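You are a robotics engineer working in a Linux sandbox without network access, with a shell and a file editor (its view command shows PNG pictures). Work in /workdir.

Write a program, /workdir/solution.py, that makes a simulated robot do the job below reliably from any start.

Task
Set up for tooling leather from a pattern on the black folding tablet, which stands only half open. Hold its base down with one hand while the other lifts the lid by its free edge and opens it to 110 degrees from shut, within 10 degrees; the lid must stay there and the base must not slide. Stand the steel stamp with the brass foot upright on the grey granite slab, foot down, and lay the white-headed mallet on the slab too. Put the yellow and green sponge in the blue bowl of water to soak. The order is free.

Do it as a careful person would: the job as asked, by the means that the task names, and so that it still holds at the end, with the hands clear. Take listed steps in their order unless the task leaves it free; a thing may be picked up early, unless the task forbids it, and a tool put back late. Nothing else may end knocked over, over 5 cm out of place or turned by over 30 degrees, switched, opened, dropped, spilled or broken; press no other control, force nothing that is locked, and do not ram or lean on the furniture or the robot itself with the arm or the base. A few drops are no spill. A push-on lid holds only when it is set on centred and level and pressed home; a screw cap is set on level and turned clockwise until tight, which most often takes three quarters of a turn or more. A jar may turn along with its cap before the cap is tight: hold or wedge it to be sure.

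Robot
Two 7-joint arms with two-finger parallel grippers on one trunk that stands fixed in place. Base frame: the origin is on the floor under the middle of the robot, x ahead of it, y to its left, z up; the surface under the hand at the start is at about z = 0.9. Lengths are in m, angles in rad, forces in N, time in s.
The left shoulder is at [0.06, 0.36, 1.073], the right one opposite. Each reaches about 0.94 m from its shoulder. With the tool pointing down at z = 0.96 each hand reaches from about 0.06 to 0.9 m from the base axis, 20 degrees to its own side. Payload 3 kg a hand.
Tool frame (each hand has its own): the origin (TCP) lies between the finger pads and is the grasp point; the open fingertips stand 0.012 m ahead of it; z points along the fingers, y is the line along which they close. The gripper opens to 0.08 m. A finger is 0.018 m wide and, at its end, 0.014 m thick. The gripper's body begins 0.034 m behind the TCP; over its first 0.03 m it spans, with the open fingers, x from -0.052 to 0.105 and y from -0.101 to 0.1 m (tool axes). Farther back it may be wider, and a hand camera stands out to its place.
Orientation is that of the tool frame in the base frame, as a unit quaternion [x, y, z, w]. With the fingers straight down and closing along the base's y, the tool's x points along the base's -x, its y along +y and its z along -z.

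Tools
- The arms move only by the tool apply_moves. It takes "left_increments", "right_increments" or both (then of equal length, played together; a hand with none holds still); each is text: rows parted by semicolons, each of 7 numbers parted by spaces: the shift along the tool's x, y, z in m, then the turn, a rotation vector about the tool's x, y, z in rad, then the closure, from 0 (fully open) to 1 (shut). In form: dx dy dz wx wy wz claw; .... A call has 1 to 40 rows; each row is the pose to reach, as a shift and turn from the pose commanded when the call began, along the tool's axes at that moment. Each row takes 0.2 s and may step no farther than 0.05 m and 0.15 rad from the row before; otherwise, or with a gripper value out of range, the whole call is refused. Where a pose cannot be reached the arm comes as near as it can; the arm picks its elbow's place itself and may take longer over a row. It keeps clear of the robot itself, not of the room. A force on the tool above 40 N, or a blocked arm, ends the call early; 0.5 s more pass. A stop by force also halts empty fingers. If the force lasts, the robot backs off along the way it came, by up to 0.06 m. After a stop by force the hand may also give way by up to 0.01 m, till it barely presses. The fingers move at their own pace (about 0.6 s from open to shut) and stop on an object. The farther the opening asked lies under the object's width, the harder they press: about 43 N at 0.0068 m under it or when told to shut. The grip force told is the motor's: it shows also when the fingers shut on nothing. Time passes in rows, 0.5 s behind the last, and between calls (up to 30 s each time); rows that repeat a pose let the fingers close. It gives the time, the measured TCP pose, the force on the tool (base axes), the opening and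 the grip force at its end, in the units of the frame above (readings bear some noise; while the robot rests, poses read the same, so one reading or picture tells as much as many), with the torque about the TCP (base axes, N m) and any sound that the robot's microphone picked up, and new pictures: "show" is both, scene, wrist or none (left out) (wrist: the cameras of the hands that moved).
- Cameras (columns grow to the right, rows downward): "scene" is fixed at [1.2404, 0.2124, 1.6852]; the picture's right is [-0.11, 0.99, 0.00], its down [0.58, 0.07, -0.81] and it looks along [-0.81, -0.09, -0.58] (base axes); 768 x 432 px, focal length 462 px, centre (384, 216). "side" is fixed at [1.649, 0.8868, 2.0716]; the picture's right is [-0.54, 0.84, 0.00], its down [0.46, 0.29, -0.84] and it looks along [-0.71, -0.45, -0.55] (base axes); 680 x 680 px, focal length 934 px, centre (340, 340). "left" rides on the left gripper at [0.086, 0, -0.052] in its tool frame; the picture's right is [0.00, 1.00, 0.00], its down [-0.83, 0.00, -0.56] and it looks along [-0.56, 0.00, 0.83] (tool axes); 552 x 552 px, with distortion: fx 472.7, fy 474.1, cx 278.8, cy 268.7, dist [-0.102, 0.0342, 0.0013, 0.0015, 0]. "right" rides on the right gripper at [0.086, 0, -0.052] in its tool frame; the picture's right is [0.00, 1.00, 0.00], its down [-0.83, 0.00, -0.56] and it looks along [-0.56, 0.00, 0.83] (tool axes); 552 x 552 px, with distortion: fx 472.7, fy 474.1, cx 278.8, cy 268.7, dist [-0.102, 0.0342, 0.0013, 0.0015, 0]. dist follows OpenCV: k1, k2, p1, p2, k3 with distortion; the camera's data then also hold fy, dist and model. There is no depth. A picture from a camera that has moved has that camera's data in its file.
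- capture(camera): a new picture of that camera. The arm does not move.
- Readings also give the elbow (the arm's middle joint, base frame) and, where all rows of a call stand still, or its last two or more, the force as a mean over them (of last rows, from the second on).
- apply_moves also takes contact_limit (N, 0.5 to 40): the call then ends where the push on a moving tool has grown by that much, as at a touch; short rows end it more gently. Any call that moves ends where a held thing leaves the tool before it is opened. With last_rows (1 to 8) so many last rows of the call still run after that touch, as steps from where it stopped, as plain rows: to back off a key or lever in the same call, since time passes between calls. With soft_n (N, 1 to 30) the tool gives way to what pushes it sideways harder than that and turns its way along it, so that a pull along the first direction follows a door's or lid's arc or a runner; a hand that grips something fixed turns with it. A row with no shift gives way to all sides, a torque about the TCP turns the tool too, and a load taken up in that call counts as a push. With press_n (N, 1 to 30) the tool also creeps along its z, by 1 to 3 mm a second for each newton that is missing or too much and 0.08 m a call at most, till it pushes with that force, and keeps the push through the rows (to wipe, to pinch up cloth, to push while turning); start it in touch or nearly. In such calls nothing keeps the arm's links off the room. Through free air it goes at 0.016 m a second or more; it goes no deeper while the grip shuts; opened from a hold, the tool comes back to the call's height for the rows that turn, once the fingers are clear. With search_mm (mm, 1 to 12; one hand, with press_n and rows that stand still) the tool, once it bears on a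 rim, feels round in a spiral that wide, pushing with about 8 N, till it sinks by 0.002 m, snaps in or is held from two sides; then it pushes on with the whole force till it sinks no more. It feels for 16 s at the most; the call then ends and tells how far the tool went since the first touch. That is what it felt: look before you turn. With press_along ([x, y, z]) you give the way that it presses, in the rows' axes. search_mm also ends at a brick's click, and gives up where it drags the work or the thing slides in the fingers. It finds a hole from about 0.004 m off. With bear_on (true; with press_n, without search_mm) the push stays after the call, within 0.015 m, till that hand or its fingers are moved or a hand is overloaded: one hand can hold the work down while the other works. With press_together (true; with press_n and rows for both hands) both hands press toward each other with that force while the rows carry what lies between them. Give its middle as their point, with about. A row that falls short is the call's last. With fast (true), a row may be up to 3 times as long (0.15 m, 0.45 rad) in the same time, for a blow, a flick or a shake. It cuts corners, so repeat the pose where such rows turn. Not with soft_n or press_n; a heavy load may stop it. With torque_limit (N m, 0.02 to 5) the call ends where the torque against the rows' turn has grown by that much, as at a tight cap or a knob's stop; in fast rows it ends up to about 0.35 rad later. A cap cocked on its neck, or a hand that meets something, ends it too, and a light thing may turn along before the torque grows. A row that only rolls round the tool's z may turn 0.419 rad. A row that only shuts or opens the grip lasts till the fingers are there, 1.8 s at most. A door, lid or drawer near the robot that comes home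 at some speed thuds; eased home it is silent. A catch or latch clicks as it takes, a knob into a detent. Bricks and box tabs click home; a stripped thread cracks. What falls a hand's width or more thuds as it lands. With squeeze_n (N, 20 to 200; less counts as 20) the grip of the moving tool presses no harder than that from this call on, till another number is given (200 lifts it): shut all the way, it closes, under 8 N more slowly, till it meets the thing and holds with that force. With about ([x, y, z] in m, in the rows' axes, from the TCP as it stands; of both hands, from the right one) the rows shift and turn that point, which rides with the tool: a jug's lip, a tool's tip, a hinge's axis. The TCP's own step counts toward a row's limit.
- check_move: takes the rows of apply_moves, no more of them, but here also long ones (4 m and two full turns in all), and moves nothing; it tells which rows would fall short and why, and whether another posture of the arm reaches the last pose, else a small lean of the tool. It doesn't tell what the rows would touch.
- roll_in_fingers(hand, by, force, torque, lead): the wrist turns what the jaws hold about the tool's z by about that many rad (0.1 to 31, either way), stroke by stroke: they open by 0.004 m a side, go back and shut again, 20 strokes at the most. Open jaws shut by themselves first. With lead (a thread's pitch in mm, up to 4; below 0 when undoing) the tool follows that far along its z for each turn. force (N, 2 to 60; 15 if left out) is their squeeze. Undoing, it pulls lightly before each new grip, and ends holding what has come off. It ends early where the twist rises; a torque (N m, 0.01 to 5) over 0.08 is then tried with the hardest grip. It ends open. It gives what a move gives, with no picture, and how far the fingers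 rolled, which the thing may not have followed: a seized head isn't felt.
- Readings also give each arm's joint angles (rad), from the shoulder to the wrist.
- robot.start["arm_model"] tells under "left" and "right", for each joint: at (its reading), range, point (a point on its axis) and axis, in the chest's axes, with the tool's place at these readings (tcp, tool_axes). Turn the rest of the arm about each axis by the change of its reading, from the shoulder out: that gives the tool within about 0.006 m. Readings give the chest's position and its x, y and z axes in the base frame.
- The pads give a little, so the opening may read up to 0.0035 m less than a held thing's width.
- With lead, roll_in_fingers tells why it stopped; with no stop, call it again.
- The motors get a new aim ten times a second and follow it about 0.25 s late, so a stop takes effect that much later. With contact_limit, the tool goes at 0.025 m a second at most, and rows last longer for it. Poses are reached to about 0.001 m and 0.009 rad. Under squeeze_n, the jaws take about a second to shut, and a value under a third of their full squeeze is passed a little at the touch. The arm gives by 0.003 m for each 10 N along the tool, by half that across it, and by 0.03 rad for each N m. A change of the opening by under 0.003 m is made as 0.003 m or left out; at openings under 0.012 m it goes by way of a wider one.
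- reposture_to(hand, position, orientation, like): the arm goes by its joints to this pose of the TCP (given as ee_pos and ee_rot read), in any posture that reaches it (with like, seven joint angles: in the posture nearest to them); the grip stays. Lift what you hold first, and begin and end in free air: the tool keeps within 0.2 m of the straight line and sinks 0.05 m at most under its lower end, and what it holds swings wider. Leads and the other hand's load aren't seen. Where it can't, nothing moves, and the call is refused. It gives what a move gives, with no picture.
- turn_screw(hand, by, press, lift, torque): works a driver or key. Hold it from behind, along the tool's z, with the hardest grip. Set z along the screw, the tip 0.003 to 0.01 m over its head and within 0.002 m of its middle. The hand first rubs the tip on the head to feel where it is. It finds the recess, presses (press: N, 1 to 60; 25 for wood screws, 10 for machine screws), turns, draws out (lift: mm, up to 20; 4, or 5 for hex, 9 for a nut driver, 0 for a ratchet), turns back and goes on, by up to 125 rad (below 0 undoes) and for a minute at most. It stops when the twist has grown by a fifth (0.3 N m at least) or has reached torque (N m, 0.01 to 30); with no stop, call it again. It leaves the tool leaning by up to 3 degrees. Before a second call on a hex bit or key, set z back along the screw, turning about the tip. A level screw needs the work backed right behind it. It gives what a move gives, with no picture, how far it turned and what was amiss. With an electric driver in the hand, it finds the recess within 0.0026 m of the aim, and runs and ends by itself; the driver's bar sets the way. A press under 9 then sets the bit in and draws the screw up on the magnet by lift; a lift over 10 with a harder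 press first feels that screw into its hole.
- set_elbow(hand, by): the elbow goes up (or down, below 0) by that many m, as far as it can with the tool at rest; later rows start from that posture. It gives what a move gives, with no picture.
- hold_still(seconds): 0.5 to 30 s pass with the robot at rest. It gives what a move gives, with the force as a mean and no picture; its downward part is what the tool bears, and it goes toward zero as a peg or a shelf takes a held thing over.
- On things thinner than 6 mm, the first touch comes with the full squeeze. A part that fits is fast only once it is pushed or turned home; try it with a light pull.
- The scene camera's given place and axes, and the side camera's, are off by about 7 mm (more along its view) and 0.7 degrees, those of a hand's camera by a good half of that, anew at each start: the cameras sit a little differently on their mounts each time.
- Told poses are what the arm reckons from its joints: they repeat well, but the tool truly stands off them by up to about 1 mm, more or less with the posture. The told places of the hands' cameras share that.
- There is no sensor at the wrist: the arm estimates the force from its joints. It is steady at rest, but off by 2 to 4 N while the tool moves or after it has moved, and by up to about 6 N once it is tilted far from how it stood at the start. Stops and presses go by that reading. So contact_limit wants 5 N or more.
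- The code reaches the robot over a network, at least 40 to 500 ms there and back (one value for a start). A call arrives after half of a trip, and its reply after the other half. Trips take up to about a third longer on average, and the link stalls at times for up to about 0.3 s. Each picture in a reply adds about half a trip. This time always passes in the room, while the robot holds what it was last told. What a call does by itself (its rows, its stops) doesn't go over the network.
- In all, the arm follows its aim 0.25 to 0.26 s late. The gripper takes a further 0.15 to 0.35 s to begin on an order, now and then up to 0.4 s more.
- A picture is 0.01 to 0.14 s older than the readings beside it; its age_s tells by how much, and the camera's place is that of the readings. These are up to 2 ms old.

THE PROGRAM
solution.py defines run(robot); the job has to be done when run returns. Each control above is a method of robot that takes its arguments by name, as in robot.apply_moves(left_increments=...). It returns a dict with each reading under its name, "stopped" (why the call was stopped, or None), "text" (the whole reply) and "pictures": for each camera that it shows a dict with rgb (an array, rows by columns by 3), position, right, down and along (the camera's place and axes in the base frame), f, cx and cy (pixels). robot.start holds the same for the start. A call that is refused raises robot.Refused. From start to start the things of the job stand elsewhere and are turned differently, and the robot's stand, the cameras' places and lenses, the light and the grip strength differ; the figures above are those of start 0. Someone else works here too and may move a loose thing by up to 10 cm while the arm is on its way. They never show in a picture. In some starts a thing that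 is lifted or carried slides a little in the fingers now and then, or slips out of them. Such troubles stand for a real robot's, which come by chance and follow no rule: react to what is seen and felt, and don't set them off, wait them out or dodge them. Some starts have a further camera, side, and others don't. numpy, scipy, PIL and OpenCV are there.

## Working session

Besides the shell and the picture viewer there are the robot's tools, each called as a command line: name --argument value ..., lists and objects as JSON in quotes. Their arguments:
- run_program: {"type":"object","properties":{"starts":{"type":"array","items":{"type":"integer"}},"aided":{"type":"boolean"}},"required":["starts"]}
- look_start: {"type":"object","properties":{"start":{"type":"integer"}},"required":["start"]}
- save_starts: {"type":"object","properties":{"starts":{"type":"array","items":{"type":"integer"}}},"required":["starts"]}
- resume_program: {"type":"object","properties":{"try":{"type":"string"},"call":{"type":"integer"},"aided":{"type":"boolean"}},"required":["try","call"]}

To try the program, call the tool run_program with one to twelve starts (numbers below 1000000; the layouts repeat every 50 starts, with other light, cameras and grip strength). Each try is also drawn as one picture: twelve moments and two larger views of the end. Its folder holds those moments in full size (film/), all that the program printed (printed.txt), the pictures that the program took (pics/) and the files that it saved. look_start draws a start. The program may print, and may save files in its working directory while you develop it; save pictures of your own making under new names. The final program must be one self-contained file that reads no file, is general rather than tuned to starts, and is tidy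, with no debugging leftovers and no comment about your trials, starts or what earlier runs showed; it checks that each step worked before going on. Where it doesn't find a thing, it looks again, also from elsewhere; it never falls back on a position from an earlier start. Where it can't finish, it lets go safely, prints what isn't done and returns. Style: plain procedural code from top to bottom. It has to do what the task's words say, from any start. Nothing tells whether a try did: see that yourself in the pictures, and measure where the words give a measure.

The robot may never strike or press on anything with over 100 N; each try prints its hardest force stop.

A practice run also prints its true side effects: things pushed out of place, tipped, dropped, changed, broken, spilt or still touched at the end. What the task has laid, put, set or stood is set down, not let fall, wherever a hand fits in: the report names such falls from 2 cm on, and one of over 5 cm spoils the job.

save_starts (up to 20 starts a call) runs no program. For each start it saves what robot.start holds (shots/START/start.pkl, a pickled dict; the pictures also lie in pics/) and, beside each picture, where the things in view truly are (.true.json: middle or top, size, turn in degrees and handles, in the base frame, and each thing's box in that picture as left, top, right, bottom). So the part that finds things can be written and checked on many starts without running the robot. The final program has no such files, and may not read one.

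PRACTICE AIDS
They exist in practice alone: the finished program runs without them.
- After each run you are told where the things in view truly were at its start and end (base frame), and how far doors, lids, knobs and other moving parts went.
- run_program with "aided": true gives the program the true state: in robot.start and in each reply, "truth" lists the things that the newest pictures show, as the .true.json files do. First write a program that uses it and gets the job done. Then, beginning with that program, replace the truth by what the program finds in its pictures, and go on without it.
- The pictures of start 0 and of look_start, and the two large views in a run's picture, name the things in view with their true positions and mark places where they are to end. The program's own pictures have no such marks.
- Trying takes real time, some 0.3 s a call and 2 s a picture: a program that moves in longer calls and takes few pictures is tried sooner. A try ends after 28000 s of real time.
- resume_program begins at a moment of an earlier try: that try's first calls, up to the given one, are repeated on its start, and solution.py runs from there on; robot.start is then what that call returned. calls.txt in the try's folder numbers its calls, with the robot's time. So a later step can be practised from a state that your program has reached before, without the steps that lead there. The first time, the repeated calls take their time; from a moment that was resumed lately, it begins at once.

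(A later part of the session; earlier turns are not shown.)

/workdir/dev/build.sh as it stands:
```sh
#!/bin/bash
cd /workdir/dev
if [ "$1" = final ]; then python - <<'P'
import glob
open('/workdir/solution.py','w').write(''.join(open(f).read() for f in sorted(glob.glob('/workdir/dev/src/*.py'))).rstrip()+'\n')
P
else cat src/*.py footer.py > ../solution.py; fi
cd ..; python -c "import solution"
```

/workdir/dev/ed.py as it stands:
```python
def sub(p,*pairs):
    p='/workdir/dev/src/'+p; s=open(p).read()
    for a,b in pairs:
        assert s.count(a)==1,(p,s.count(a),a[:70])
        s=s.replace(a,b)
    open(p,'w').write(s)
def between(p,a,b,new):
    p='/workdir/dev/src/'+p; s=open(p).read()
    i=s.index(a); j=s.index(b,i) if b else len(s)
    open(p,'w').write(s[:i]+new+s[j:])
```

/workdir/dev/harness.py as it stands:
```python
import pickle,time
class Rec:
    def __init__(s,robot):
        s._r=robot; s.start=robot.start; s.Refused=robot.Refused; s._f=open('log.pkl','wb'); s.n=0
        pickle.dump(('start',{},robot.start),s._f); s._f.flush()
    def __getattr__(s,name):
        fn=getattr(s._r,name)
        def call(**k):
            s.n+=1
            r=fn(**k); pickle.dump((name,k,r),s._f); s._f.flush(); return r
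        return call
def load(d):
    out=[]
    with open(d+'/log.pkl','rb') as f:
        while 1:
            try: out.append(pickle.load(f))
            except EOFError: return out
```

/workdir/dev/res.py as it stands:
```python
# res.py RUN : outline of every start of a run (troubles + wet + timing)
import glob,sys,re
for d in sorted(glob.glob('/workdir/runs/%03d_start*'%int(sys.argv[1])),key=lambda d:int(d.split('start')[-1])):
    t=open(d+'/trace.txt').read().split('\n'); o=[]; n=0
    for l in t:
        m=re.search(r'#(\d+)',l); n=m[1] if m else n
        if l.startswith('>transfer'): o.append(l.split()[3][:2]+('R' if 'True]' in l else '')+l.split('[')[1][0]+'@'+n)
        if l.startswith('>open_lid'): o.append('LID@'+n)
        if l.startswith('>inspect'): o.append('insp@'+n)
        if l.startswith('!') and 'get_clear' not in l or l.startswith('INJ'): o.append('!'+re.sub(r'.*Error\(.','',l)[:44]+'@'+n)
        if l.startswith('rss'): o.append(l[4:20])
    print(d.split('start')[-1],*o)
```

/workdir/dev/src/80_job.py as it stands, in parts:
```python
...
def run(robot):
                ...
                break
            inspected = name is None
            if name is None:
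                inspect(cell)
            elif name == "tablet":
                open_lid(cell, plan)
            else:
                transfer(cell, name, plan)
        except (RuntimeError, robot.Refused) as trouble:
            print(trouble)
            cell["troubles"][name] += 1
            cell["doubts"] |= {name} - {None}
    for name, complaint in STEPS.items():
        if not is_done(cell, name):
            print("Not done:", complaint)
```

run_program --starts '[131,139,116,92,94,95]' --aided true

```text
start 131: the program ran to its end; ended at 451 s after 224 calls; force stops 0; side effects: none; picture: runs/027_start131/film.png
truly, at the start (base frame, m): keyboard tablet middle [0.416, -0.083, 0.913], turned 78.0 degrees; tablet lid middle [0.456, -0.092, 1.02], turned to 59.8 degrees (shut 0.0, open 126.0); rosette stamp middle [0.546, 0.112, 0.949], turned -61.0 degrees; granite tooling slab top [0.705, 0.325, 0.94], turned -90.0 degrees; tooling mallet middle [0.702, -0.157, 0.919], turned -103.0 degrees; casing sponge middle [0.504, -0.469, 0.916]; casing bowl middle [0.467, 0.55, 0.929], turned 116.0 degrees; delete key middle [0.406, -0.186, 0.913], slid to -0.0 (shut 0.0, open 0.002); equals key middle [0.41, -0.168, 0.913], slid to -0.0 (shut 0.0, open 0.002); minus key middle [0.414, -0.151, 0.913], slid to -0.0 (shut 0.0, open 0.002); close bracket key middle [0.388, -0.184, 0.913], slid to -0.0 (shut 0.0, open 0.002); zero key middle [0.418, -0.134, 0.913], slid to -0.0 (shut 0.0, open 0.002); open bracket key middle [0.392, -0.167, 0.913], slid to -0.0 (shut 0.0, open 0.002); p key middle [0.395, -0.15, 0.913], slid to -0.0 (shut 0.0, open 0.002); nine key middle [0.421, -0.117, 0.913], slid to -0.0 (shut 0.0, open 0.002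); o key middle [0.399, -0.134, 0.913], slid to -0.0 (shut 0.0, open 0.002)
truly, at the end (base frame, m): keyboard tablet middle [0.417, -0.083, 0.913], turned 78.0 degrees; tablet lid middle [0.551, -0.112, 1.029], turned to 109.8 degrees (shut 0.0, open 126.0); rosette stamp middle [0.637, 0.325, 0.989], turned -62.0 degrees; granite tooling slab top [0.705, 0.325, 0.94], turned -90.0 degrees; tooling mallet middle [0.763, 0.328, 0.959], turned -100.0 degrees; casing sponge middle [0.467, 0.55, 0.941]; casing bowl middle [0.467, 0.55, 0.929], turned 116.0 degrees
truly, parts that move: tablet lid turns from 0 (shut) to 126 (open) degrees: 59.8 at the start, 59.6 to 109.8 on the way, 109.8 at the end; delete key slides from 0 (shut) to 2 (open) mm: -0 at the start, -0 to -0 on the way, -0 at the end; equals key slides from 0 (shut) to 2 (open) mm: -0 at the start, -0 to -0 on the way, -0 at the end; minus key slides from 0 (shut) to 2 (open) mm: -0 at the start, -0 to -0 on the way, -0 at the end; close bracket key slides from 0 (shut) to 2 (open) mm: -0 at the start, -0 to -0 on the way, -0 at the end; zero key slides from 0 (shut) to 2 (open) mm: -0 at the start, -0 to -0 on the way, -0 at the end; open bracket key slides from 0 (shut) to 2 (open) mm: -0 at the start, -0 to -0 on the way, -0 at the end; p key slides from 0 (shut) to 2 (open) mm: -0 at the start, -0 to -0 on the way, -0 at the end

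start 139: the program ran to its end; ended at 510 s after 258 calls; force stops 0; side effects: none; picture: runs/027_start139/film.png
truly, at the start (base frame, m): keyboard tablet middle [0.436, -0.082, 0.913], turned 91.0 degrees; tablet lid middle [0.477, -0.081, 1.02], turned to 59.8 degrees (shut 0.0, open 126.0); rosette stamp middle [0.529, 0.375, 0.949], turned -138.0 degrees; granite tooling slab top [0.705, 0.275, 0.94], turned -90.0 degrees; tooling mallet middle [0.736, -0.204, 0.919], turned -89.0 degrees; casing sponge middle [0.534, -0.323, 0.916]; casing bowl middle [0.392, 0.5, 0.929], turned -180.0 degrees; zero key middle [0.45, -0.131, 0.913], slid to -0.0 (shut 0.0, open 0.002); minus key middle [0.45, -0.149, 0.913], slid to -0.0 (shut 0.0, open 0.002); nine key middle [0.449, -0.114, 0.913], slid to -0.0 (shut 0.0, open 0.002); equals key middle [0.45, -0.166, 0.913], slid to -0.0 (shut 0.0, open 0.002); o key middle [0.432, -0.135, 0.913], slid to -0.0 (shut 0.0, open 0.002); p key middle [0.432, -0.152, 0.913], slid to -0.0 (shut 0.0, open 0.002); i key middle [0.431, -0.118, 0.913], slid to -0.0 (shut 0.0, open 0.002); eight key middle [0.449, -0.097, 0.913], slid to -0.0 (shut 0.0, open 0.002); open bracket key middle [0.432, -0.17, 0.913], slid to -0.0 (shut 0.0, open 0.002)
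truly, at the end (base frame, m): keyboard tablet middle [0.437, -0.082, 0.913], turned 91.0 degrees; tablet lid middle [0.575, -0.079, 1.029], turned to 110.3 degrees (shut 0.0, open 126.0); rosette stamp middle [0.639, 0.272, 0.989], turned -117.0 degrees; granite tooling slab top [0.705, 0.275, 0.94], turned -90.0 degrees; tooling mallet middle [0.763, 0.271, 0.959], turned -100.0 degrees; casing sponge middle [0.392, 0.499, 0.944]; casing bowl middle [0.392, 0.5, 0.929], turned 180.0 degrees
truly, parts that move: tablet lid turns from 0 (shut) to 126 (open) degrees: 59.8 at the start, 59.6 to 110.3 on the way, 110.3 at the end; zero key slides from 0 (shut) to 2 (open) mm: -0 at the start, -0 to -0 on the way, -0 at the end; minus key slides from 0 (shut) to 2 (open) mm: -0 at the start, -0 to -0 on the way, -0 at the end; nine key slides from 0 (shut) to 2 (open) mm: -0 at the start, -0 to -0 on the way, -0 at the end; equals key slides from 0 (shut) to 2 (open) mm: -0 at the start, -0 to -0 on the way, -0 at the end; o key slides from 0 (shut) to 2 (open) mm: -0 at the start, -0 to -0 on the way, -0 at the end; p key slides from 0 (shut) to 2 (open) mm: -0 at the start, -0 to -0 on the way, -0 at the end; i key slides from 0 (shut) to 2 (open) mm: -0 at the start, -0 to -0 on the way, -0 at the end

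start 116: the program ran to its end; ended at 529 s after 232 calls; force stops 0; side effects: none; picture: runs/027_start116/film.png
truly, at the start (base frame, m): keyboard tablet middle [0.368, 0.02, 0.913], turned 3.0 degrees; tablet lid middle [0.37, -0.021, 1.02], turned to 59.8 degrees (shut 0.0, open 126.0); rosette stamp middle [0.475, 0.357, 0.949], turned 107.0 degrees; granite tooling slab top [0.655, 0.275, 0.94], turned -90.0 degrees; tooling mallet middle [0.643, -0.152, 0.919], turned -122.0 degrees; casing sponge middle [0.343, -0.441, 0.916]; casing bowl middle [0.453, 0.539, 0.929], turned 57.0 degrees; granite tooling slab middle [0.655, 0.275, 0.92], turned -90.0 degrees; glass cleaner trigger middle [0.924, 0.305, 1.08], turned to -0.0 degrees (shut 0.0, open 20.0); escape key middle [0.474, -0.004, 0.913], slid to -0.0 (shut 0.0, open 0.002); one key middle [0.474, 0.012, 0.913], slid to -0.0 (shut 0.0, open 0.002); two key middle [0.456, 0.011, 0.913], slid to -0.0 (shut 0.0, open 0.002); three key middle [0.439, 0.011, 0.913], slid to -0.0 (shut 0.0, open 0.002); four key middle [0.422, 0.01, 0.913], slid to -0.0 (shut 0.0, open 0.002); tab key middle [0.471, 0.03, 0.913], slid to -0.0 (shut 0.0, open 0.002); lid middle [0.975, 0.195, 1.139], turned -80.0 degrees
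truly, at the end (base frame, m): keyboard tablet middle [0.367, 0.019, 0.913], turned 2.0 degrees; tablet lid middle [0.373, -0.119, 1.029], turned to 109.9 degrees (shut 0.0, open 126.0); rosette stamp middle [0.59, 0.274, 0.989], turned 96.0 degrees; granite tooling slab top [0.655, 0.275, 0.94], turned -90.0 degrees; tooling mallet middle [0.714, 0.279, 0.959], turned -100.0 degrees; casing sponge middle [0.453, 0.539, 0.942]; casing bowl middle [0.453, 0.539, 0.929], turned 57.0 degrees; crystal stopper middle [0.782, -0.572, 1.107], turned -47.0 degrees
truly, parts that move: tablet lid turns from 0 (shut) to 126 (open) degrees: 59.8 at the start, 59.1 to 109.9 on the way, 109.9 at the end; glass cleaner trigger turns from 0 (shut) to 20 (open) degrees: -0 at the start, -0 to -0 on the way, -0 at the end; escape key slides from 0 (shut) to 2 (open) mm: -0 at the start, -0 to -0 on the way, -0 at the end; one key slides from 0 (shut) to 2 (open) mm: -0 at the start, -0 to -0 on the way, -0 at the end; two key slides from 0 (shut) to 2 (open) mm: -0 at the start, -0 to -0 on the way, -0 at the end; three key slides from 0 (shut) to 2 (open) mm: -0 at the start, -0 to -0 on the way, -0 at the end; four key slides from 0 (shut) to 2 (open) mm: -0 at the start, -0 to -0 on the way, -0 at the end; tab key slides from 0 (shut) to 2 (open) mm: -0 at the start, -0 to -0 on the way, -0 at the end

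start 92: the program ran to its end; ended at 395 s after 194 calls; force stops 0; side effects: none; picture: runs/027_start92/film.png
truly, at the start (base frame, m): keyboard tablet middle [0.368, -0.153, 0.913], turned -82.0 degrees; tablet lid middle [0.327, -0.159, 1.02], turned to 59.8 degrees (shut 0.0, open 126.0); rosette stamp middle [0.513, 0.158, 0.949], turned 10.0 degrees; granite tooling slab top [0.655, 0.175, 0.94], turned -90.0 degrees; tooling mallet middle [0.636, -0.279, 0.919], turned -70.0 degrees; casing sponge middle [0.368, -0.439, 0.916]; casing bowl middle [0.39, 0.417, 0.929], turned -100.0 degrees; granite tooling slab middle [0.655, 0.175, 0.92], turned -90.0 degrees
truly, at the end (base frame, m): keyboard tablet middle [0.368, -0.153, 0.913], turned -82.0 degrees; tablet lid middle [0.231, -0.173, 1.029], turned to 110.3 degrees (shut 0.0, open 126.0); rosette stamp middle [0.587, 0.175, 0.989], turned 16.0 degrees; granite tooling slab top [0.655, 0.175, 0.94], turned -90.0 degrees; tooling mallet middle [0.692, 0.178, 0.959], turned -100.0 degrees; casing sponge middle [0.39, 0.417, 0.942]; casing bowl middle [0.39, 0.417, 0.929], turned -100.0 degrees
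truly, parts that move: tablet lid turns from 0 (shut) to 126 (open) degrees: 59.8 at the start, 59.6 to 110.3 on the way, 110.3 at the end; space key slides from 0 (shut) to 2 (open) mm: -0 at the start, -0 to -0 on the way, -0 at the end; option key slides from 0 (shut) to 2 (open) mm: -0 at the start, -0 to -0 on the way, -0 at the end; backward arrow key slides from 0 (shut) to 2 (open) mm: -0 at the start, -0 to -0 on the way, -0 at the end; comma key slides from 0 (shut) to 2 (open) mm: -0 at the start, -0 to -0 on the way, -0 at the end; dot key slides from 0 (shut) to 2 (open) mm: -0 at the start, -0 to -0 on the way, -0 at the end; up arrow key slides from 0 (shut) to 2 (open) mm: -0 at the start, -0 to -0 on the way, -0 at the end; l key slides from 0 (shut) to 2 (open) mm: -0 at the start, -0 to -0 on the way, -0 at the end

start 94: the program ran to its end; ended at 423 s after 222 calls; force stops 0; side effects: none; picture: runs/027_start94/film.png
truly, at the start (base frame, m): keyboard tablet middle [0.45, -0.15, 0.913], turned -90.0 degrees; tablet lid middle [0.409, -0.15, 1.02], turned to 59.8 degrees (shut 0.0, open 126.0); rosette stamp middle [0.531, 0.345, 0.949], turned -86.0 degrees; granite tooling slab top [0.705, 0.225, 0.94], turned -90.0 degrees; tooling mallet middle [0.632, -0.182, 0.919], turned -92.0 degrees; casing sponge middle [0.383, -0.385, 0.916]; casing bowl middle [0.568, 0.472, 0.929], turned 39.0 degrees; caps key middle [0.474, -0.251, 0.913], slid to -0.0 (shut 0.0, open 0.002); tab key middle [0.456, -0.254, 0.913], slid to -0.0 (shut 0.0, open 0.002); shift key middle [0.492, -0.247, 0.913], slid to -0.0 (shut 0.0, open 0.002); a key middle [0.474, -0.229, 0.913], slid to -0.0 (shut 0.0, open 0.002); q key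 middle [0.456, -0.235, 0.913], slid to -0.0 (shut 0.0, open 0.002); one key middle [0.437, -0.255, 0.913], slid to -0.0 (shut 0.0, open 0.002); two key middle [0.437, -0.238, 0.913], slid to -0.0 (shut 0.0, open 0.002); z key middle [0.492, -0.221, 0.913], slid to -0.0 (shut 0.0, open 0.002); w key middle [0.456, -0.217, 0.913], slid to -0.0 (shut 0.0, open 0.002)
truly, at the end (base frame, m): keyboard tablet middle [0.45, -0.15, 0.913], turned -90.0 degrees; tablet lid middle [0.312, -0.15, 1.029], turned to 110.3 degrees (shut 0.0, open 126.0); rosette stamp middle [0.769, 0.224, 0.989], turned -101.0 degrees; granite tooling slab top [0.705, 0.225, 0.94], turned -90.0 degrees; tooling mallet middle [0.643, 0.228, 0.959], turned -80.0 degrees; casing sponge middle [0.569, 0.472, 0.941]; casing bowl middle [0.568, 0.472, 0.929], turned 39.0 degrees
truly, parts that move: tablet lid turns from 0 (shut) to 126 (open) degrees: 59.8 at the start, 59.6 to 110.3 on the way, 110.3 at the end; caps key slides from 0 (shut) to 2 (open) mm: -0 at the start, -0 to -0 on the way, -0 at the end; tab key slides from 0 (shut) to 2 (open) mm: -0 at the start, -0 to -0 on the way, -0 at the end; shift key slides from 0 (shut) to 2 (open) mm: -0 at the start, -0 to -0 on the way, -0 at the end; a key slides from 0 (shut) to 2 (open) mm: -0 at the start, -0 to -0 on the way, -0 at the end; q key slides from 0 (shut) to 2 (open) mm: -0 at the start, -0 to -0 on the way, -0 at the end; one key slides from 0 (shut) to 2 (open) mm: -0 at the start, -0 to -0 on the way, -0 at the end; two key slides from 0 (shut) to 2 (open) mm: -0 at the start, -0 to -0 on the way, -0 at the end

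start 95: the program ran to its end; ended at 400 s after 199 calls; force stops 0; side effects: none; picture: runs/027_start95/film.png
truly, at the start (base frame, m): keyboard tablet middle [0.424, -0.157, 0.913], turned 103.0 degrees; tablet lid middle [0.464, -0.148, 1.02], turned to 59.8 degrees (shut 0.0, open 126.0); rosette stamp middle [0.343, 0.196, 0.949], turned 109.0 degrees; granite tooling slab top [0.705, 0.225, 0.94], turned -90.0 degrees; tooling mallet middle [0.705, -0.248, 0.919], turned -125.0 degrees; casing sponge middle [0.369, -0.569, 0.916]; casing bowl middle [0.371, 0.342, 0.929], turned -101.0 degrees; escape key middle [0.429, -0.048, 0.913], slid to -0.0 (shut 0.0, open 0.002); one key middle [0.413, -0.052, 0.913], slid to -0.0 (shut 0.0, open 0.002); dim key middle [0.433, -0.065, 0.913], slid to -0.0 (shut 0.0, open 0.002); tab key middle [0.395, -0.057, 0.913], slid to -0.0 (shut 0.0, open 0.002); two key middle [0.416, -0.068, 0.913], slid to -0.0 (shut 0.0, open 0.002); caps key middle [0.378, -0.064, 0.913], slid to -0.0 (shut 0.0, open 0.002); q key middle [0.4, -0.076, 0.913], slid to -0.0 (shut 0.0, open 0.002); three key middle [0.42, -0.085, 0.913], slid to -0.0 (shut 0.0, open 0.002); w key middle [0.403, -0.093, 0.913], slid to -0.0 (shut 0.0, open 0.002)
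truly, at the end (base frame, m): keyboard tablet middle [0.424, -0.157, 0.913], turned 103.0 degrees; tablet lid middle [0.558, -0.126, 1.029], turned to 109.7 degrees (shut 0.0, open 126.0); rosette stamp middle [0.768, 0.326, 0.989], turned -134.0 degrees; granite tooling slab top [0.705, 0.225, 0.94], turned -90.0 degrees; tooling mallet middle [0.645, 0.227, 0.959], turned -81.0 degrees; casing sponge middle [0.371, 0.342, 0.942]; casing bowl middle [0.371, 0.342, 0.929], turned -101.0 degrees
truly, parts that move: tablet lid turns from 0 (shut) to 126 (open) degrees: 59.8 at the start, 59.5 to 109.7 on the way, 109.7 at the end; escape key slides from 0 (shut) to 2 (open) mm: -0 at the start, -0 to -0 on the way, -0 at the end; one key slides from 0 (shut) to 2 (open) mm: -0 at the start, -0 to -0 on the way, -0 at the end; dim key slides from 0 (shut) to 2 (open) mm: -0 at the start, -0 to -0 on the way, -0 at the end; tab key slides from 0 (shut) to 2 (open) mm: -0 at the start, -0 to -0 on the way, -0 at the end; two key slides from 0 (shut) to 2 (open) mm: -0 at the start, -0 to -0 on the way, -0 at the end; caps key slides from 0 (shut) to 2 (open) mm: -0 at the start, -0 to -0 on the way, -0 at the end; q key slides from 0 (shut) to 2 (open) mm: -0 at the start, -0 to -0 on the way, -0 at the end
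```

```bash
cd /workdir/dev; python res.py 27; python - <<'P'
from show import *
for d in sorted(glob.glob('/workdir/runs/027_start*')):
    L=load(d); ns=[n for n,(nm,k,r) in enumerate(L) if k.get('bear_on')]
    h='left' if 'left_increments' in L[ns[0]][1] else 'right'
    m=min(x for x in range(ns[0]-4,ns[0]) if 'contact_limit' in L[x][1])-1; F0=np.array(L[m][2][h+'_wrist_force'])
    print(d[-3:],*[(np.array(L[n][2][h+'_wrist_force'])-F0).round().astype(int).tolist() for n in ns+[ns[-1]+5]],'moved',(1000*(np.array(L[ns[-1]][2][h+'_ee_pos'])-L[ns[0]][2][h+'_ee_pos'])).round(1))
P
```

```text
92 mar@33 stl@65 spr@97 LID@131 insp@161 MB 473 cpu 37.12
94 mar@33 stl@65 spRr@98 spl@131 LID@161 insp@188 MB 474 cpu 41.36
95 mar@34 stl@65 spr@99 LID@131 insp@165 MB 474 cpu 36.95
116 mal@34 stl@66 spRr@98 spl@131 LID@165 insp@198 MB 474 cpu 43.45
131 mal@33 stl@65 spRr@95 spl@127 LID@160 insp@191 MB 465 cpu 37.17
139 maRr@34 mal@66 stl@96 spRr@127 spl@160 LID@193 insp@224 MB 502 cpu 45.58
116 [-2, 8, 26] [-2, 4, 25] [0, 1, 24] [-1, 0, 26] moved [ 0.  -0.1  0. ]
131 [-8, 7, 25] [-5, 4, 26] [-2, 2, 27] [-2, 2, 28] moved [0. 0. 0.]
139 [-5, 7, 22] [-4, 2, 23] [-1, 1, 22] [0, 1, 22] moved [0. 0. 0.]
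t92 [-3, 4, 26] [-2, 1, 28] [-2, 1, 27] moved [0. 0. 0.]
t94 [-9, -1, 22] [-7, 0, 23] [-3, 0, 22] [-3, 1, 23] moved [ 0.1  0.  -0.1]
t95 [-6, 5, 24] [-3, 3, 23] [-3, 3, 25] [0, 2, 26] [1, -1, 22] moved [ 0.  -0.1  0.1]
```

```bash
cd /workdir/dev; python - <<'P'
from ed import *
sub('80_job.py',('except (RuntimeError, robot.Refused) as trouble:','except (RuntimeError, ValueError, robot.Refused) as trouble:'))
P
awk 'length>120{print FILENAME": "FNR": "length}' src/*.py; ./build.sh final; cp ../solution.py final_v2.py; wc -l ../solution.py; grep -n -E "open\(|import |pickle|truth|/workdir" ../solution.py
```

```text
1690 ../solution.py
7:import cv2
8:import numpy as np
9:from scipy import ndimage
10:from scipy.optimize import least_squares
11:from scipy.spatial.transform import Rotation
```

run_program --starts '[96,97,98,99,101,102]'

```text
start 96: the program ran to its end; ended at 434 s after 228 calls; force stops 0; side effects: none; picture: runs/028_start96/film.png
truly, at the start (base frame, m): keyboard tablet middle [0.328, -0.04, 0.913], turned 6.0 degrees; tablet lid middle [0.332, -0.081, 1.02], turned to 59.8 degrees (shut 0.0, open 126.0); rosette stamp middle [0.309, 0.223, 0.949], turned 172.0 degrees; granite tooling slab top [0.605, 0.225, 0.94], turned -90.0 degrees; tooling mallet middle [0.666, -0.23, 0.919], turned -87.0 degrees; casing sponge middle [0.383, -0.468, 0.916]; casing bowl middle [0.355, 0.457, 0.929], turned 41.0 degrees
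truly, at the end (base frame, m): keyboard tablet middle [0.328, -0.041, 0.913], turned 6.0 degrees; tablet lid middle [0.341, -0.178, 1.029], turned to 109.9 degrees (shut 0.0, open 126.0); rosette stamp middle [0.538, 0.224, 0.989], turned 157.0 degrees; granite tooling slab top [0.605, 0.225, 0.94], turned -90.0 degrees; tooling mallet middle [0.643, 0.227, 0.959], turned -100.0 degrees; casing sponge middle [0.355, 0.457, 0.942]; casing bowl middle [0.355, 0.457, 0.929], turned 41.0 degrees; crystal stopper middle [0.732, -0.622, 1.107], turned -47.0 degrees
truly, parts that move: tablet lid turns from 0 (shut) to 126 (open) degrees: 59.8 at the start, 59.5 to 109.9 on the way, 109.9 at the end; escape key slides from 0 (shut) to 2 (open) mm: -0 at the start, -0 to -0 on the way, -0 at the end; one key slides from 0 (shut) to 2 (open) mm: -0 at the start, -0 to -0 on the way, -0 at the end; dim key slides from 0 (shut) to 2 (open) mm: -0 at the start, -0 to -0 on the way, -0 at the end; tab key slides from 0 (shut) to 2 (open) mm: -0 at the start, -0 to -0 on the way, -0 at the end; two key slides from 0 (shut) to 2 (open) mm: -0 at the start, -0 to -0 on the way, -0 at the end; bright key slides from 0 (shut) to 2 (open) mm: -0 at the start, -0 to -0 on the way, -0 at the end; q key slides from 0 (shut) to 2 (open) mm: -0 at the start, -0 to -0 on the way, -0 at the end

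start 97: the program ran to its end; ended at 447 s after 227 calls; force stops 0; side effects: none; picture: runs/028_start97/film.png
truly, at the start (base frame, m): keyboard tablet middle [0.35, -0.15, 0.913], turned -90.0 degrees; tablet lid middle [0.309, -0.15, 1.02], turned to 59.8 degrees (shut 0.0, open 126.0); rosette stamp middle [0.328, 0.09, 0.949], turned 55.0 degrees; granite tooling slab top [0.605, 0.225, 0.94], turned -90.0 degrees; tooling mallet middle [0.634, -0.222, 0.919], turned 91.0 degrees; casing sponge middle [0.388, -0.498, 0.916]; casing bowl middle [0.382, 0.452, 0.929], turned -32.0 degrees; glass cleaner trigger middle [0.874, 0.255, 1.08], turned to -0.0 degrees (shut 0.0, open 20.0); granite tooling slab middle [0.605, 0.225, 0.92], turned -90.0 degrees; lid middle [0.925, 0.145, 1.139], turned -80.0 degrees; felt buffing block middle [0.575, 0.015, 0.916], turned -15.0 degrees; command key middle [0.41, -0.202, 0.913], slid to -0.0 (shut 0.0, open 0.002); alt key middle [0.41, -0.221, 0.913], slid to -0.0 (shut 0.0, open 0.002); space key middle [0.41, -0.149, 0.913], slid to -0.0 (shut 0.0, open 0.002); control key middle [0.41, -0.238, 0.913], slid to -0.0 (shut 0.0, open 0.002); c key middle [0.392, -0.186, 0.913], slid to -0.0 (shut 0.0, open 0.002)
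truly, at the end (base frame, m): keyboard tablet middle [0.35, -0.15, 0.913], turned -90.0 degrees; tablet lid middle [0.212, -0.15, 1.029], turned to 110.1 degrees (shut 0.0, open 126.0); rosette stamp middle [0.539, 0.173, 0.989], turned 58.0 degrees; granite tooling slab top [0.605, 0.225, 0.94], turned -90.0 degrees; tooling mallet middle [0.663, 0.219, 0.959], turned 100.0 degrees; casing sponge middle [0.382, 0.451, 0.942]; casing bowl middle [0.382, 0.452, 0.929], turned -32.0 degrees; crystal stopper middle [0.732, -0.622, 1.107], turned -47.0 degrees
truly, parts that move: tablet lid turns from 0 (shut) to 126 (open) degrees: 59.8 at the start, 59.6 to 110.1 on the way, 110.1 at the end; glass cleaner trigger turns from 0 (shut) to 20 (open) degrees: -0 at the start, -0 to -0 on the way, -0 at the end; command key slides from 0 (shut) to 2 (open) mm: -0 at the start, -0 to -0 on the way, -0 at the end; alt key slides from 0 (shut) to 2 (open) mm: -0 at the start, -0 to -0 on the way, -0 at the end; space key slides from 0 (shut) to 2 (open) mm: -0 at the start, -0 to -0 on the way, -0 at the end; control key slides from 0 (shut) to 2 (open) mm: -0 at the start, -0 to -0 on the way, -0 at the end; c key slides from 0 (shut) to 2 (open) mm: -0 at the start, -0 to -0 on the way, -0 at the end; option key slides from 0 (shut) to 2 (open) mm: -0 at the start, -0 to -0 on the way, -0 at the end

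start 98: the program ran to its end; ended at 546 s after 240 calls; force stops 0; side effects: none; picture: runs/028_start98/film.png
truly, at the start (base frame, m): keyboard tablet middle [0.313, -0.016, 0.913], turned 92.0 degrees; tablet lid middle [0.354, -0.015, 1.02], turned to 59.8 degrees (shut 0.0, open 126.0); rosette stamp middle [0.402, 0.409, 0.949], turned 100.0 degrees; granite tooling slab top [0.605, 0.275, 0.94], turned -90.0 degrees; tooling mallet middle [0.561, -0.153, 0.919], turned 75.0 degrees; casing sponge middle [0.392, -0.497, 0.916]; casing bowl middle [0.296, 0.533, 0.929], turned 92.0 degrees; lock key middle [0.345, -0.12, 0.913], slid to -0.0 (shut 0.0, open 0.002); minus key middle [0.328, -0.083, 0.913], slid to -0.0 (shut 0.0, open 0.002); equals key middle [0.328, -0.1, 0.913], slid to -0.0 (shut 0.0, open 0.002); zero key middle [0.327, -0.065, 0.913], slid to -0.0 (shut 0.0, open 0.002); delete key middle [0.329, -0.119, 0.913], slid to -0.0 (shut 0.0, open 0.002); nine key middle [0.327, -0.048, 0.913], slid to -0.0 (shut 0.0, open 0.002); eight key middle [0.326, -0.031, 0.913], slid to -0.0 (shut 0.0, open 0.002); seven key middle [0.326, -0.014, 0.913], slid to -0.0 (shut 0.0, open 0.002); p key middle [0.309, -0.086, 0.913], slid to -0.0 (shut 0.0, open 0.002)
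truly, at the end (base frame, m): keyboard tablet middle [0.313, -0.016, 0.913], turned 92.0 degrees; tablet lid middle [0.45, -0.012, 1.029], turned to 109.8 degrees (shut 0.0, open 126.0); rosette stamp middle [0.539, 0.274, 0.989], turned 43.0 degrees; granite tooling slab top [0.605, 0.275, 0.94], turned -90.0 degrees; tooling mallet middle [0.664, 0.273, 0.959], turned 100.0 degrees; casing sponge middle [0.296, 0.532, 0.94]; casing bowl middle [0.296, 0.533, 0.929], turned 92.0 degrees; crystal stopper middle [0.732, -0.572, 1.107], turned -47.0 degrees
truly, parts that move: tablet lid turns from 0 (shut) to 126 (open) degrees: 59.8 at the start, 59.6 to 109.8 on the way, 109.8 at the end; lock key slides from 0 (shut) to 2 (open) mm: -0 at the start, -0 to -0 on the way, -0 at the end; minus key slides from 0 (shut) to 2 (open) mm: -0 at the start, -0 to -0 on the way, -0 at the end; equals key slides from 0 (shut) to 2 (open) mm: -0 at the start, -0 to -0 on the way, -0 at the end; zero key slides from 0 (shut) to 2 (open) mm: -0 at the start, -0 to -0 on the way, -0 at the end; delete key slides from 0 (shut) to 2 (open) mm: -0 at the start, -0 to -0 on the way, -0 at the end; nine key slides from 0 (shut) to 2 (open) mm: -0 at the start, -0 to -0 on the way, -0 at the end; eight key slides from 0 (shut) to 2 (open) mm: -0 at the start, -0 to -0 on the way, -0 at the end

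start 99: the program ran to its end; ended at 417 s after 193 calls; force stops 0; side effects: none; picture: runs/028_start99/film.png
truly, at the start (base frame, m): keyboard tablet middle [0.38, -0.016, 0.913], turned -83.0 degrees; tablet lid middle [0.339, -0.021, 1.02], turned to 59.8 degrees (shut 0.0, open 126.0); rosette stamp middle [0.375, 0.386, 0.949], turned -68.0 degrees; granite tooling slab top [0.655, 0.325, 0.94], turned -90.0 degrees; tooling mallet middle [0.605, -0.152, 0.919], turned 85.0 degrees; casing sponge middle [0.369, -0.284, 0.916]; casing bowl middle [0.379, 0.575, 0.929], turned -35.0 degrees
truly, at the end (base frame, m): keyboard tablet middle [0.38, -0.016, 0.913], turned -82.0 degrees; tablet lid middle [0.243, -0.034, 1.029], turned to 110.1 degrees (shut 0.0, open 126.0); rosette stamp middle [0.589, 0.224, 0.989], turned -47.0 degrees; granite tooling slab top [0.655, 0.325, 0.94], turned -90.0 degrees; tooling mallet middle [0.712, 0.322, 0.959], turned 100.0 degrees; casing sponge middle [0.38, 0.575, 0.942]; casing bowl middle [0.379, 0.575, 0.929], turned -35.0 degrees; crystal stopper middle [0.782, -0.522, 1.107], turned -47.0 degrees
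truly, parts that move: tablet lid turns from 0 (shut) to 126 (open) degrees: 59.8 at the start, 59.3 to 110.1 on the way, 110.1 at the end; function key slides from 0 (shut) to 2 (open) mm: -0 at the start, -0 to -0 on the way, -0 at the end; control key slides from 0 (shut) to 2 (open) mm: -0 at the start, -0 to -0 on the way, -0 at the end; alt key slides from 0 (shut) to 2 (open) mm: -0 at the start, -0 to -0 on the way, -0 at the end; shift key slides from 0 (shut) to 2 (open) mm: -0 at the start, -0 to -0 on the way, -0 at the end; command key slides from 0 (shut) to 2 (open) mm: -0 at the start, -0 to -0 on the way, -0 at the end; z key slides from 0 (shut) to 2 (open) mm: -0 at the start, -0 to -0 on the way, -0 at the end; caps key slides from 0 (shut) to 2 (open) mm: -0 at the start, -0 to -0 on the way, -0 at the end

start 101: the program ran to its end; ended at 379 s after 198 calls; force stops 0; side effects: none; picture: runs/028_start101/film.png
truly, at the start (base frame, m): keyboard tablet middle [0.351, -0.121, 0.913], turned 95.0 degrees; tablet lid middle [0.392, -0.118, 1.02], turned to 59.8 degrees (shut 0.0, open 126.0); rosette stamp middle [0.256, 0.197, 0.949], turned 163.0 degrees; granite tooling slab top [0.605, 0.225, 0.94], turned -90.0 degrees; tooling mallet middle [0.563, -0.247, 0.919], turned -86.0 degrees; casing sponge middle [0.278, -0.442, 0.916]; casing bowl middle [0.314, 0.315, 0.929], turned -104.0 degrees; enter key middle [0.336, -0.221, 0.913], slid to -0.0 (shut 0.0, open 0.002); granite tooling slab middle [0.605, 0.225, 0.92], turned -90.0 degrees
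truly, at the end (base frame, m): keyboard tablet middle [0.351, -0.121, 0.913], turned 95.0 degrees; tablet lid middle [0.489, -0.109, 1.029], turned to 110.3 degrees (shut 0.0, open 126.0); rosette stamp middle [0.541, 0.222, 0.989], turned 164.0 degrees; granite tooling slab top [0.605, 0.225, 0.94], turned -90.0 degrees; tooling mallet middle [0.642, 0.219, 0.959], turned -110.0 degrees; casing sponge middle [0.315, 0.315, 0.943]; casing bowl middle [0.314, 0.315, 0.929], turned -104.0 degrees; crystal stopper middle [0.732, -0.622, 1.107], turned -47.0 degrees
truly, parts that move: tablet lid turns from 0 (shut) to 126 (open) degrees: 59.8 at the start, 59.5 to 110.3 on the way, 110.3 at the end; enter key slides from 0 (shut) to 2 (open) mm: -0 at the start, -0 to -0 on the way, -0 at the end; eight key slides from 0 (shut) to 2 (open) mm: -0 at the start, -0 to -0 on the way, -0 at the end; nine key slides from 0 (shut) to 2 (open) mm: -0 at the start, -0 to -0 on the way, -0 at the end; seven key slides from 0 (shut) to 2 (open) mm: -0 at the start, -0 to -0 on the way, -0 at the end; zero key slides from 0 (shut) to 2 (open) mm: -0 at the start, -0 to -0 on the way, -0 at the end; six key slides from 0 (shut) to 2 (open) mm: -0 at the start, -0 to -0 on the way, -0 at the end; minus key slides from 0 (shut) to 2 (open) mm: -0 at the start, -0 to -0 on the way, -0 at the end

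start 102: the program ran to its end; ended at 514 s after 229 calls; force stops 0; side effects: none; picture: runs/028_start102/film.png
truly, at the start (base frame, m): keyboard tablet middle [0.381, -0.13, 0.913], turned 106.0 degrees; tablet lid middle [0.42, -0.119, 1.02], turned to 59.8 degrees (shut 0.0, open 126.0); rosette stamp middle [0.493, 0.177, 0.949], turned -119.0 degrees; granite tooling slab top [0.655, 0.275, 0.94], turned -90.0 degrees; tooling mallet middle [0.645, -0.146, 0.919], turned -98.0 degrees; casing sponge middle [0.428, -0.402, 0.916]; casing bowl middle [0.412, 0.54, 0.929], turned -135.0 degrees; loud key middle [0.433, -0.206, 0.913], slid to -0.0 (shut 0.0, open 0.002); quiet key middle [0.428, -0.189, 0.913], slid to -0.0 (shut 0.0, open 0.002); lock key middle [0.438, -0.223, 0.913], slid to -0.0 (shut 0.0, open 0.002); equals key middle [0.416, -0.207, 0.913], slid to -0.0 (shut 0.0, open 0.002); minus key middle [0.411, -0.191, 0.913], slid to -0.0 (shut 0.0, open 0.002); delete key middle [0.421, -0.226, 0.913], slid to -0.0 (shut 0.0, open 0.002); zero key middle [0.407, -0.174, 0.913], slid to -0.0 (shut 0.0, open 0.002); open bracket key middle [0.4, -0.216, 0.913], slid to -0.0 (shut 0.0, open 0.002); p key middle [0.395, -0.199, 0.913], slid to -0.0 (shut 0.0, open 0.002)
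truly, at the end (base frame, m): keyboard tablet middle [0.381, -0.13, 0.913], turned 106.0 degrees; tablet lid middle [0.513, -0.092, 1.029], turned to 109.9 degrees (shut 0.0, open 126.0); rosette stamp middle [0.588, 0.324, 0.989], turned -84.0 degrees; granite tooling slab top [0.655, 0.275, 0.94], turned -90.0 degrees; tooling mallet middle [0.713, 0.279, 0.959], turned -100.0 degrees; casing sponge middle [0.413, 0.539, 0.942]; casing bowl middle [0.412, 0.54, 0.929], turned -135.0 degrees; crystal stopper middle [0.782, -0.572, 1.107], turned -47.0 degrees
truly, parts that move: tablet lid turns from 0 (shut) to 126 (open) degrees: 59.8 at the start, 59.3 to 109.9 on the way, 109.9 at the end; loud key slides from 0 (shut) to 2 (open) mm: -0 at the start, -0 to -0 on the way, -0 at the end; quiet key slides from 0 (shut) to 2 (open) mm: -0 at the start, -0 to -0 on the way, -0 at the end; lock key slides from 0 (shut) to 2 (open) mm: -0 at the start, -0 to -0 on the way, -0 at the end; equals key slides from 0 (shut) to 2 (open) mm: -0 at the start, -0 to -0 on the way, -0 at the end; minus key slides from 0 (shut) to 2 (open) mm: -0 at the start, -0 to -0 on the way, -0 at the end; delete key slides from 0 (shut) to 2 (open) mm: -0 at the start, -0 to -0 on the way, -0 at the end; zero key slides from 0 (shut) to 2 (open) mm: -0 at the start, -0 to -0 on the way, -0 at the end
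```

```bash
cd /workdir && cmp solution.py dev/final_v2.py && echo same && wc -l solution.py && ls
```

```text
same
1690 solution.py
dev
pics
runs
shots
solution.py
start0
```

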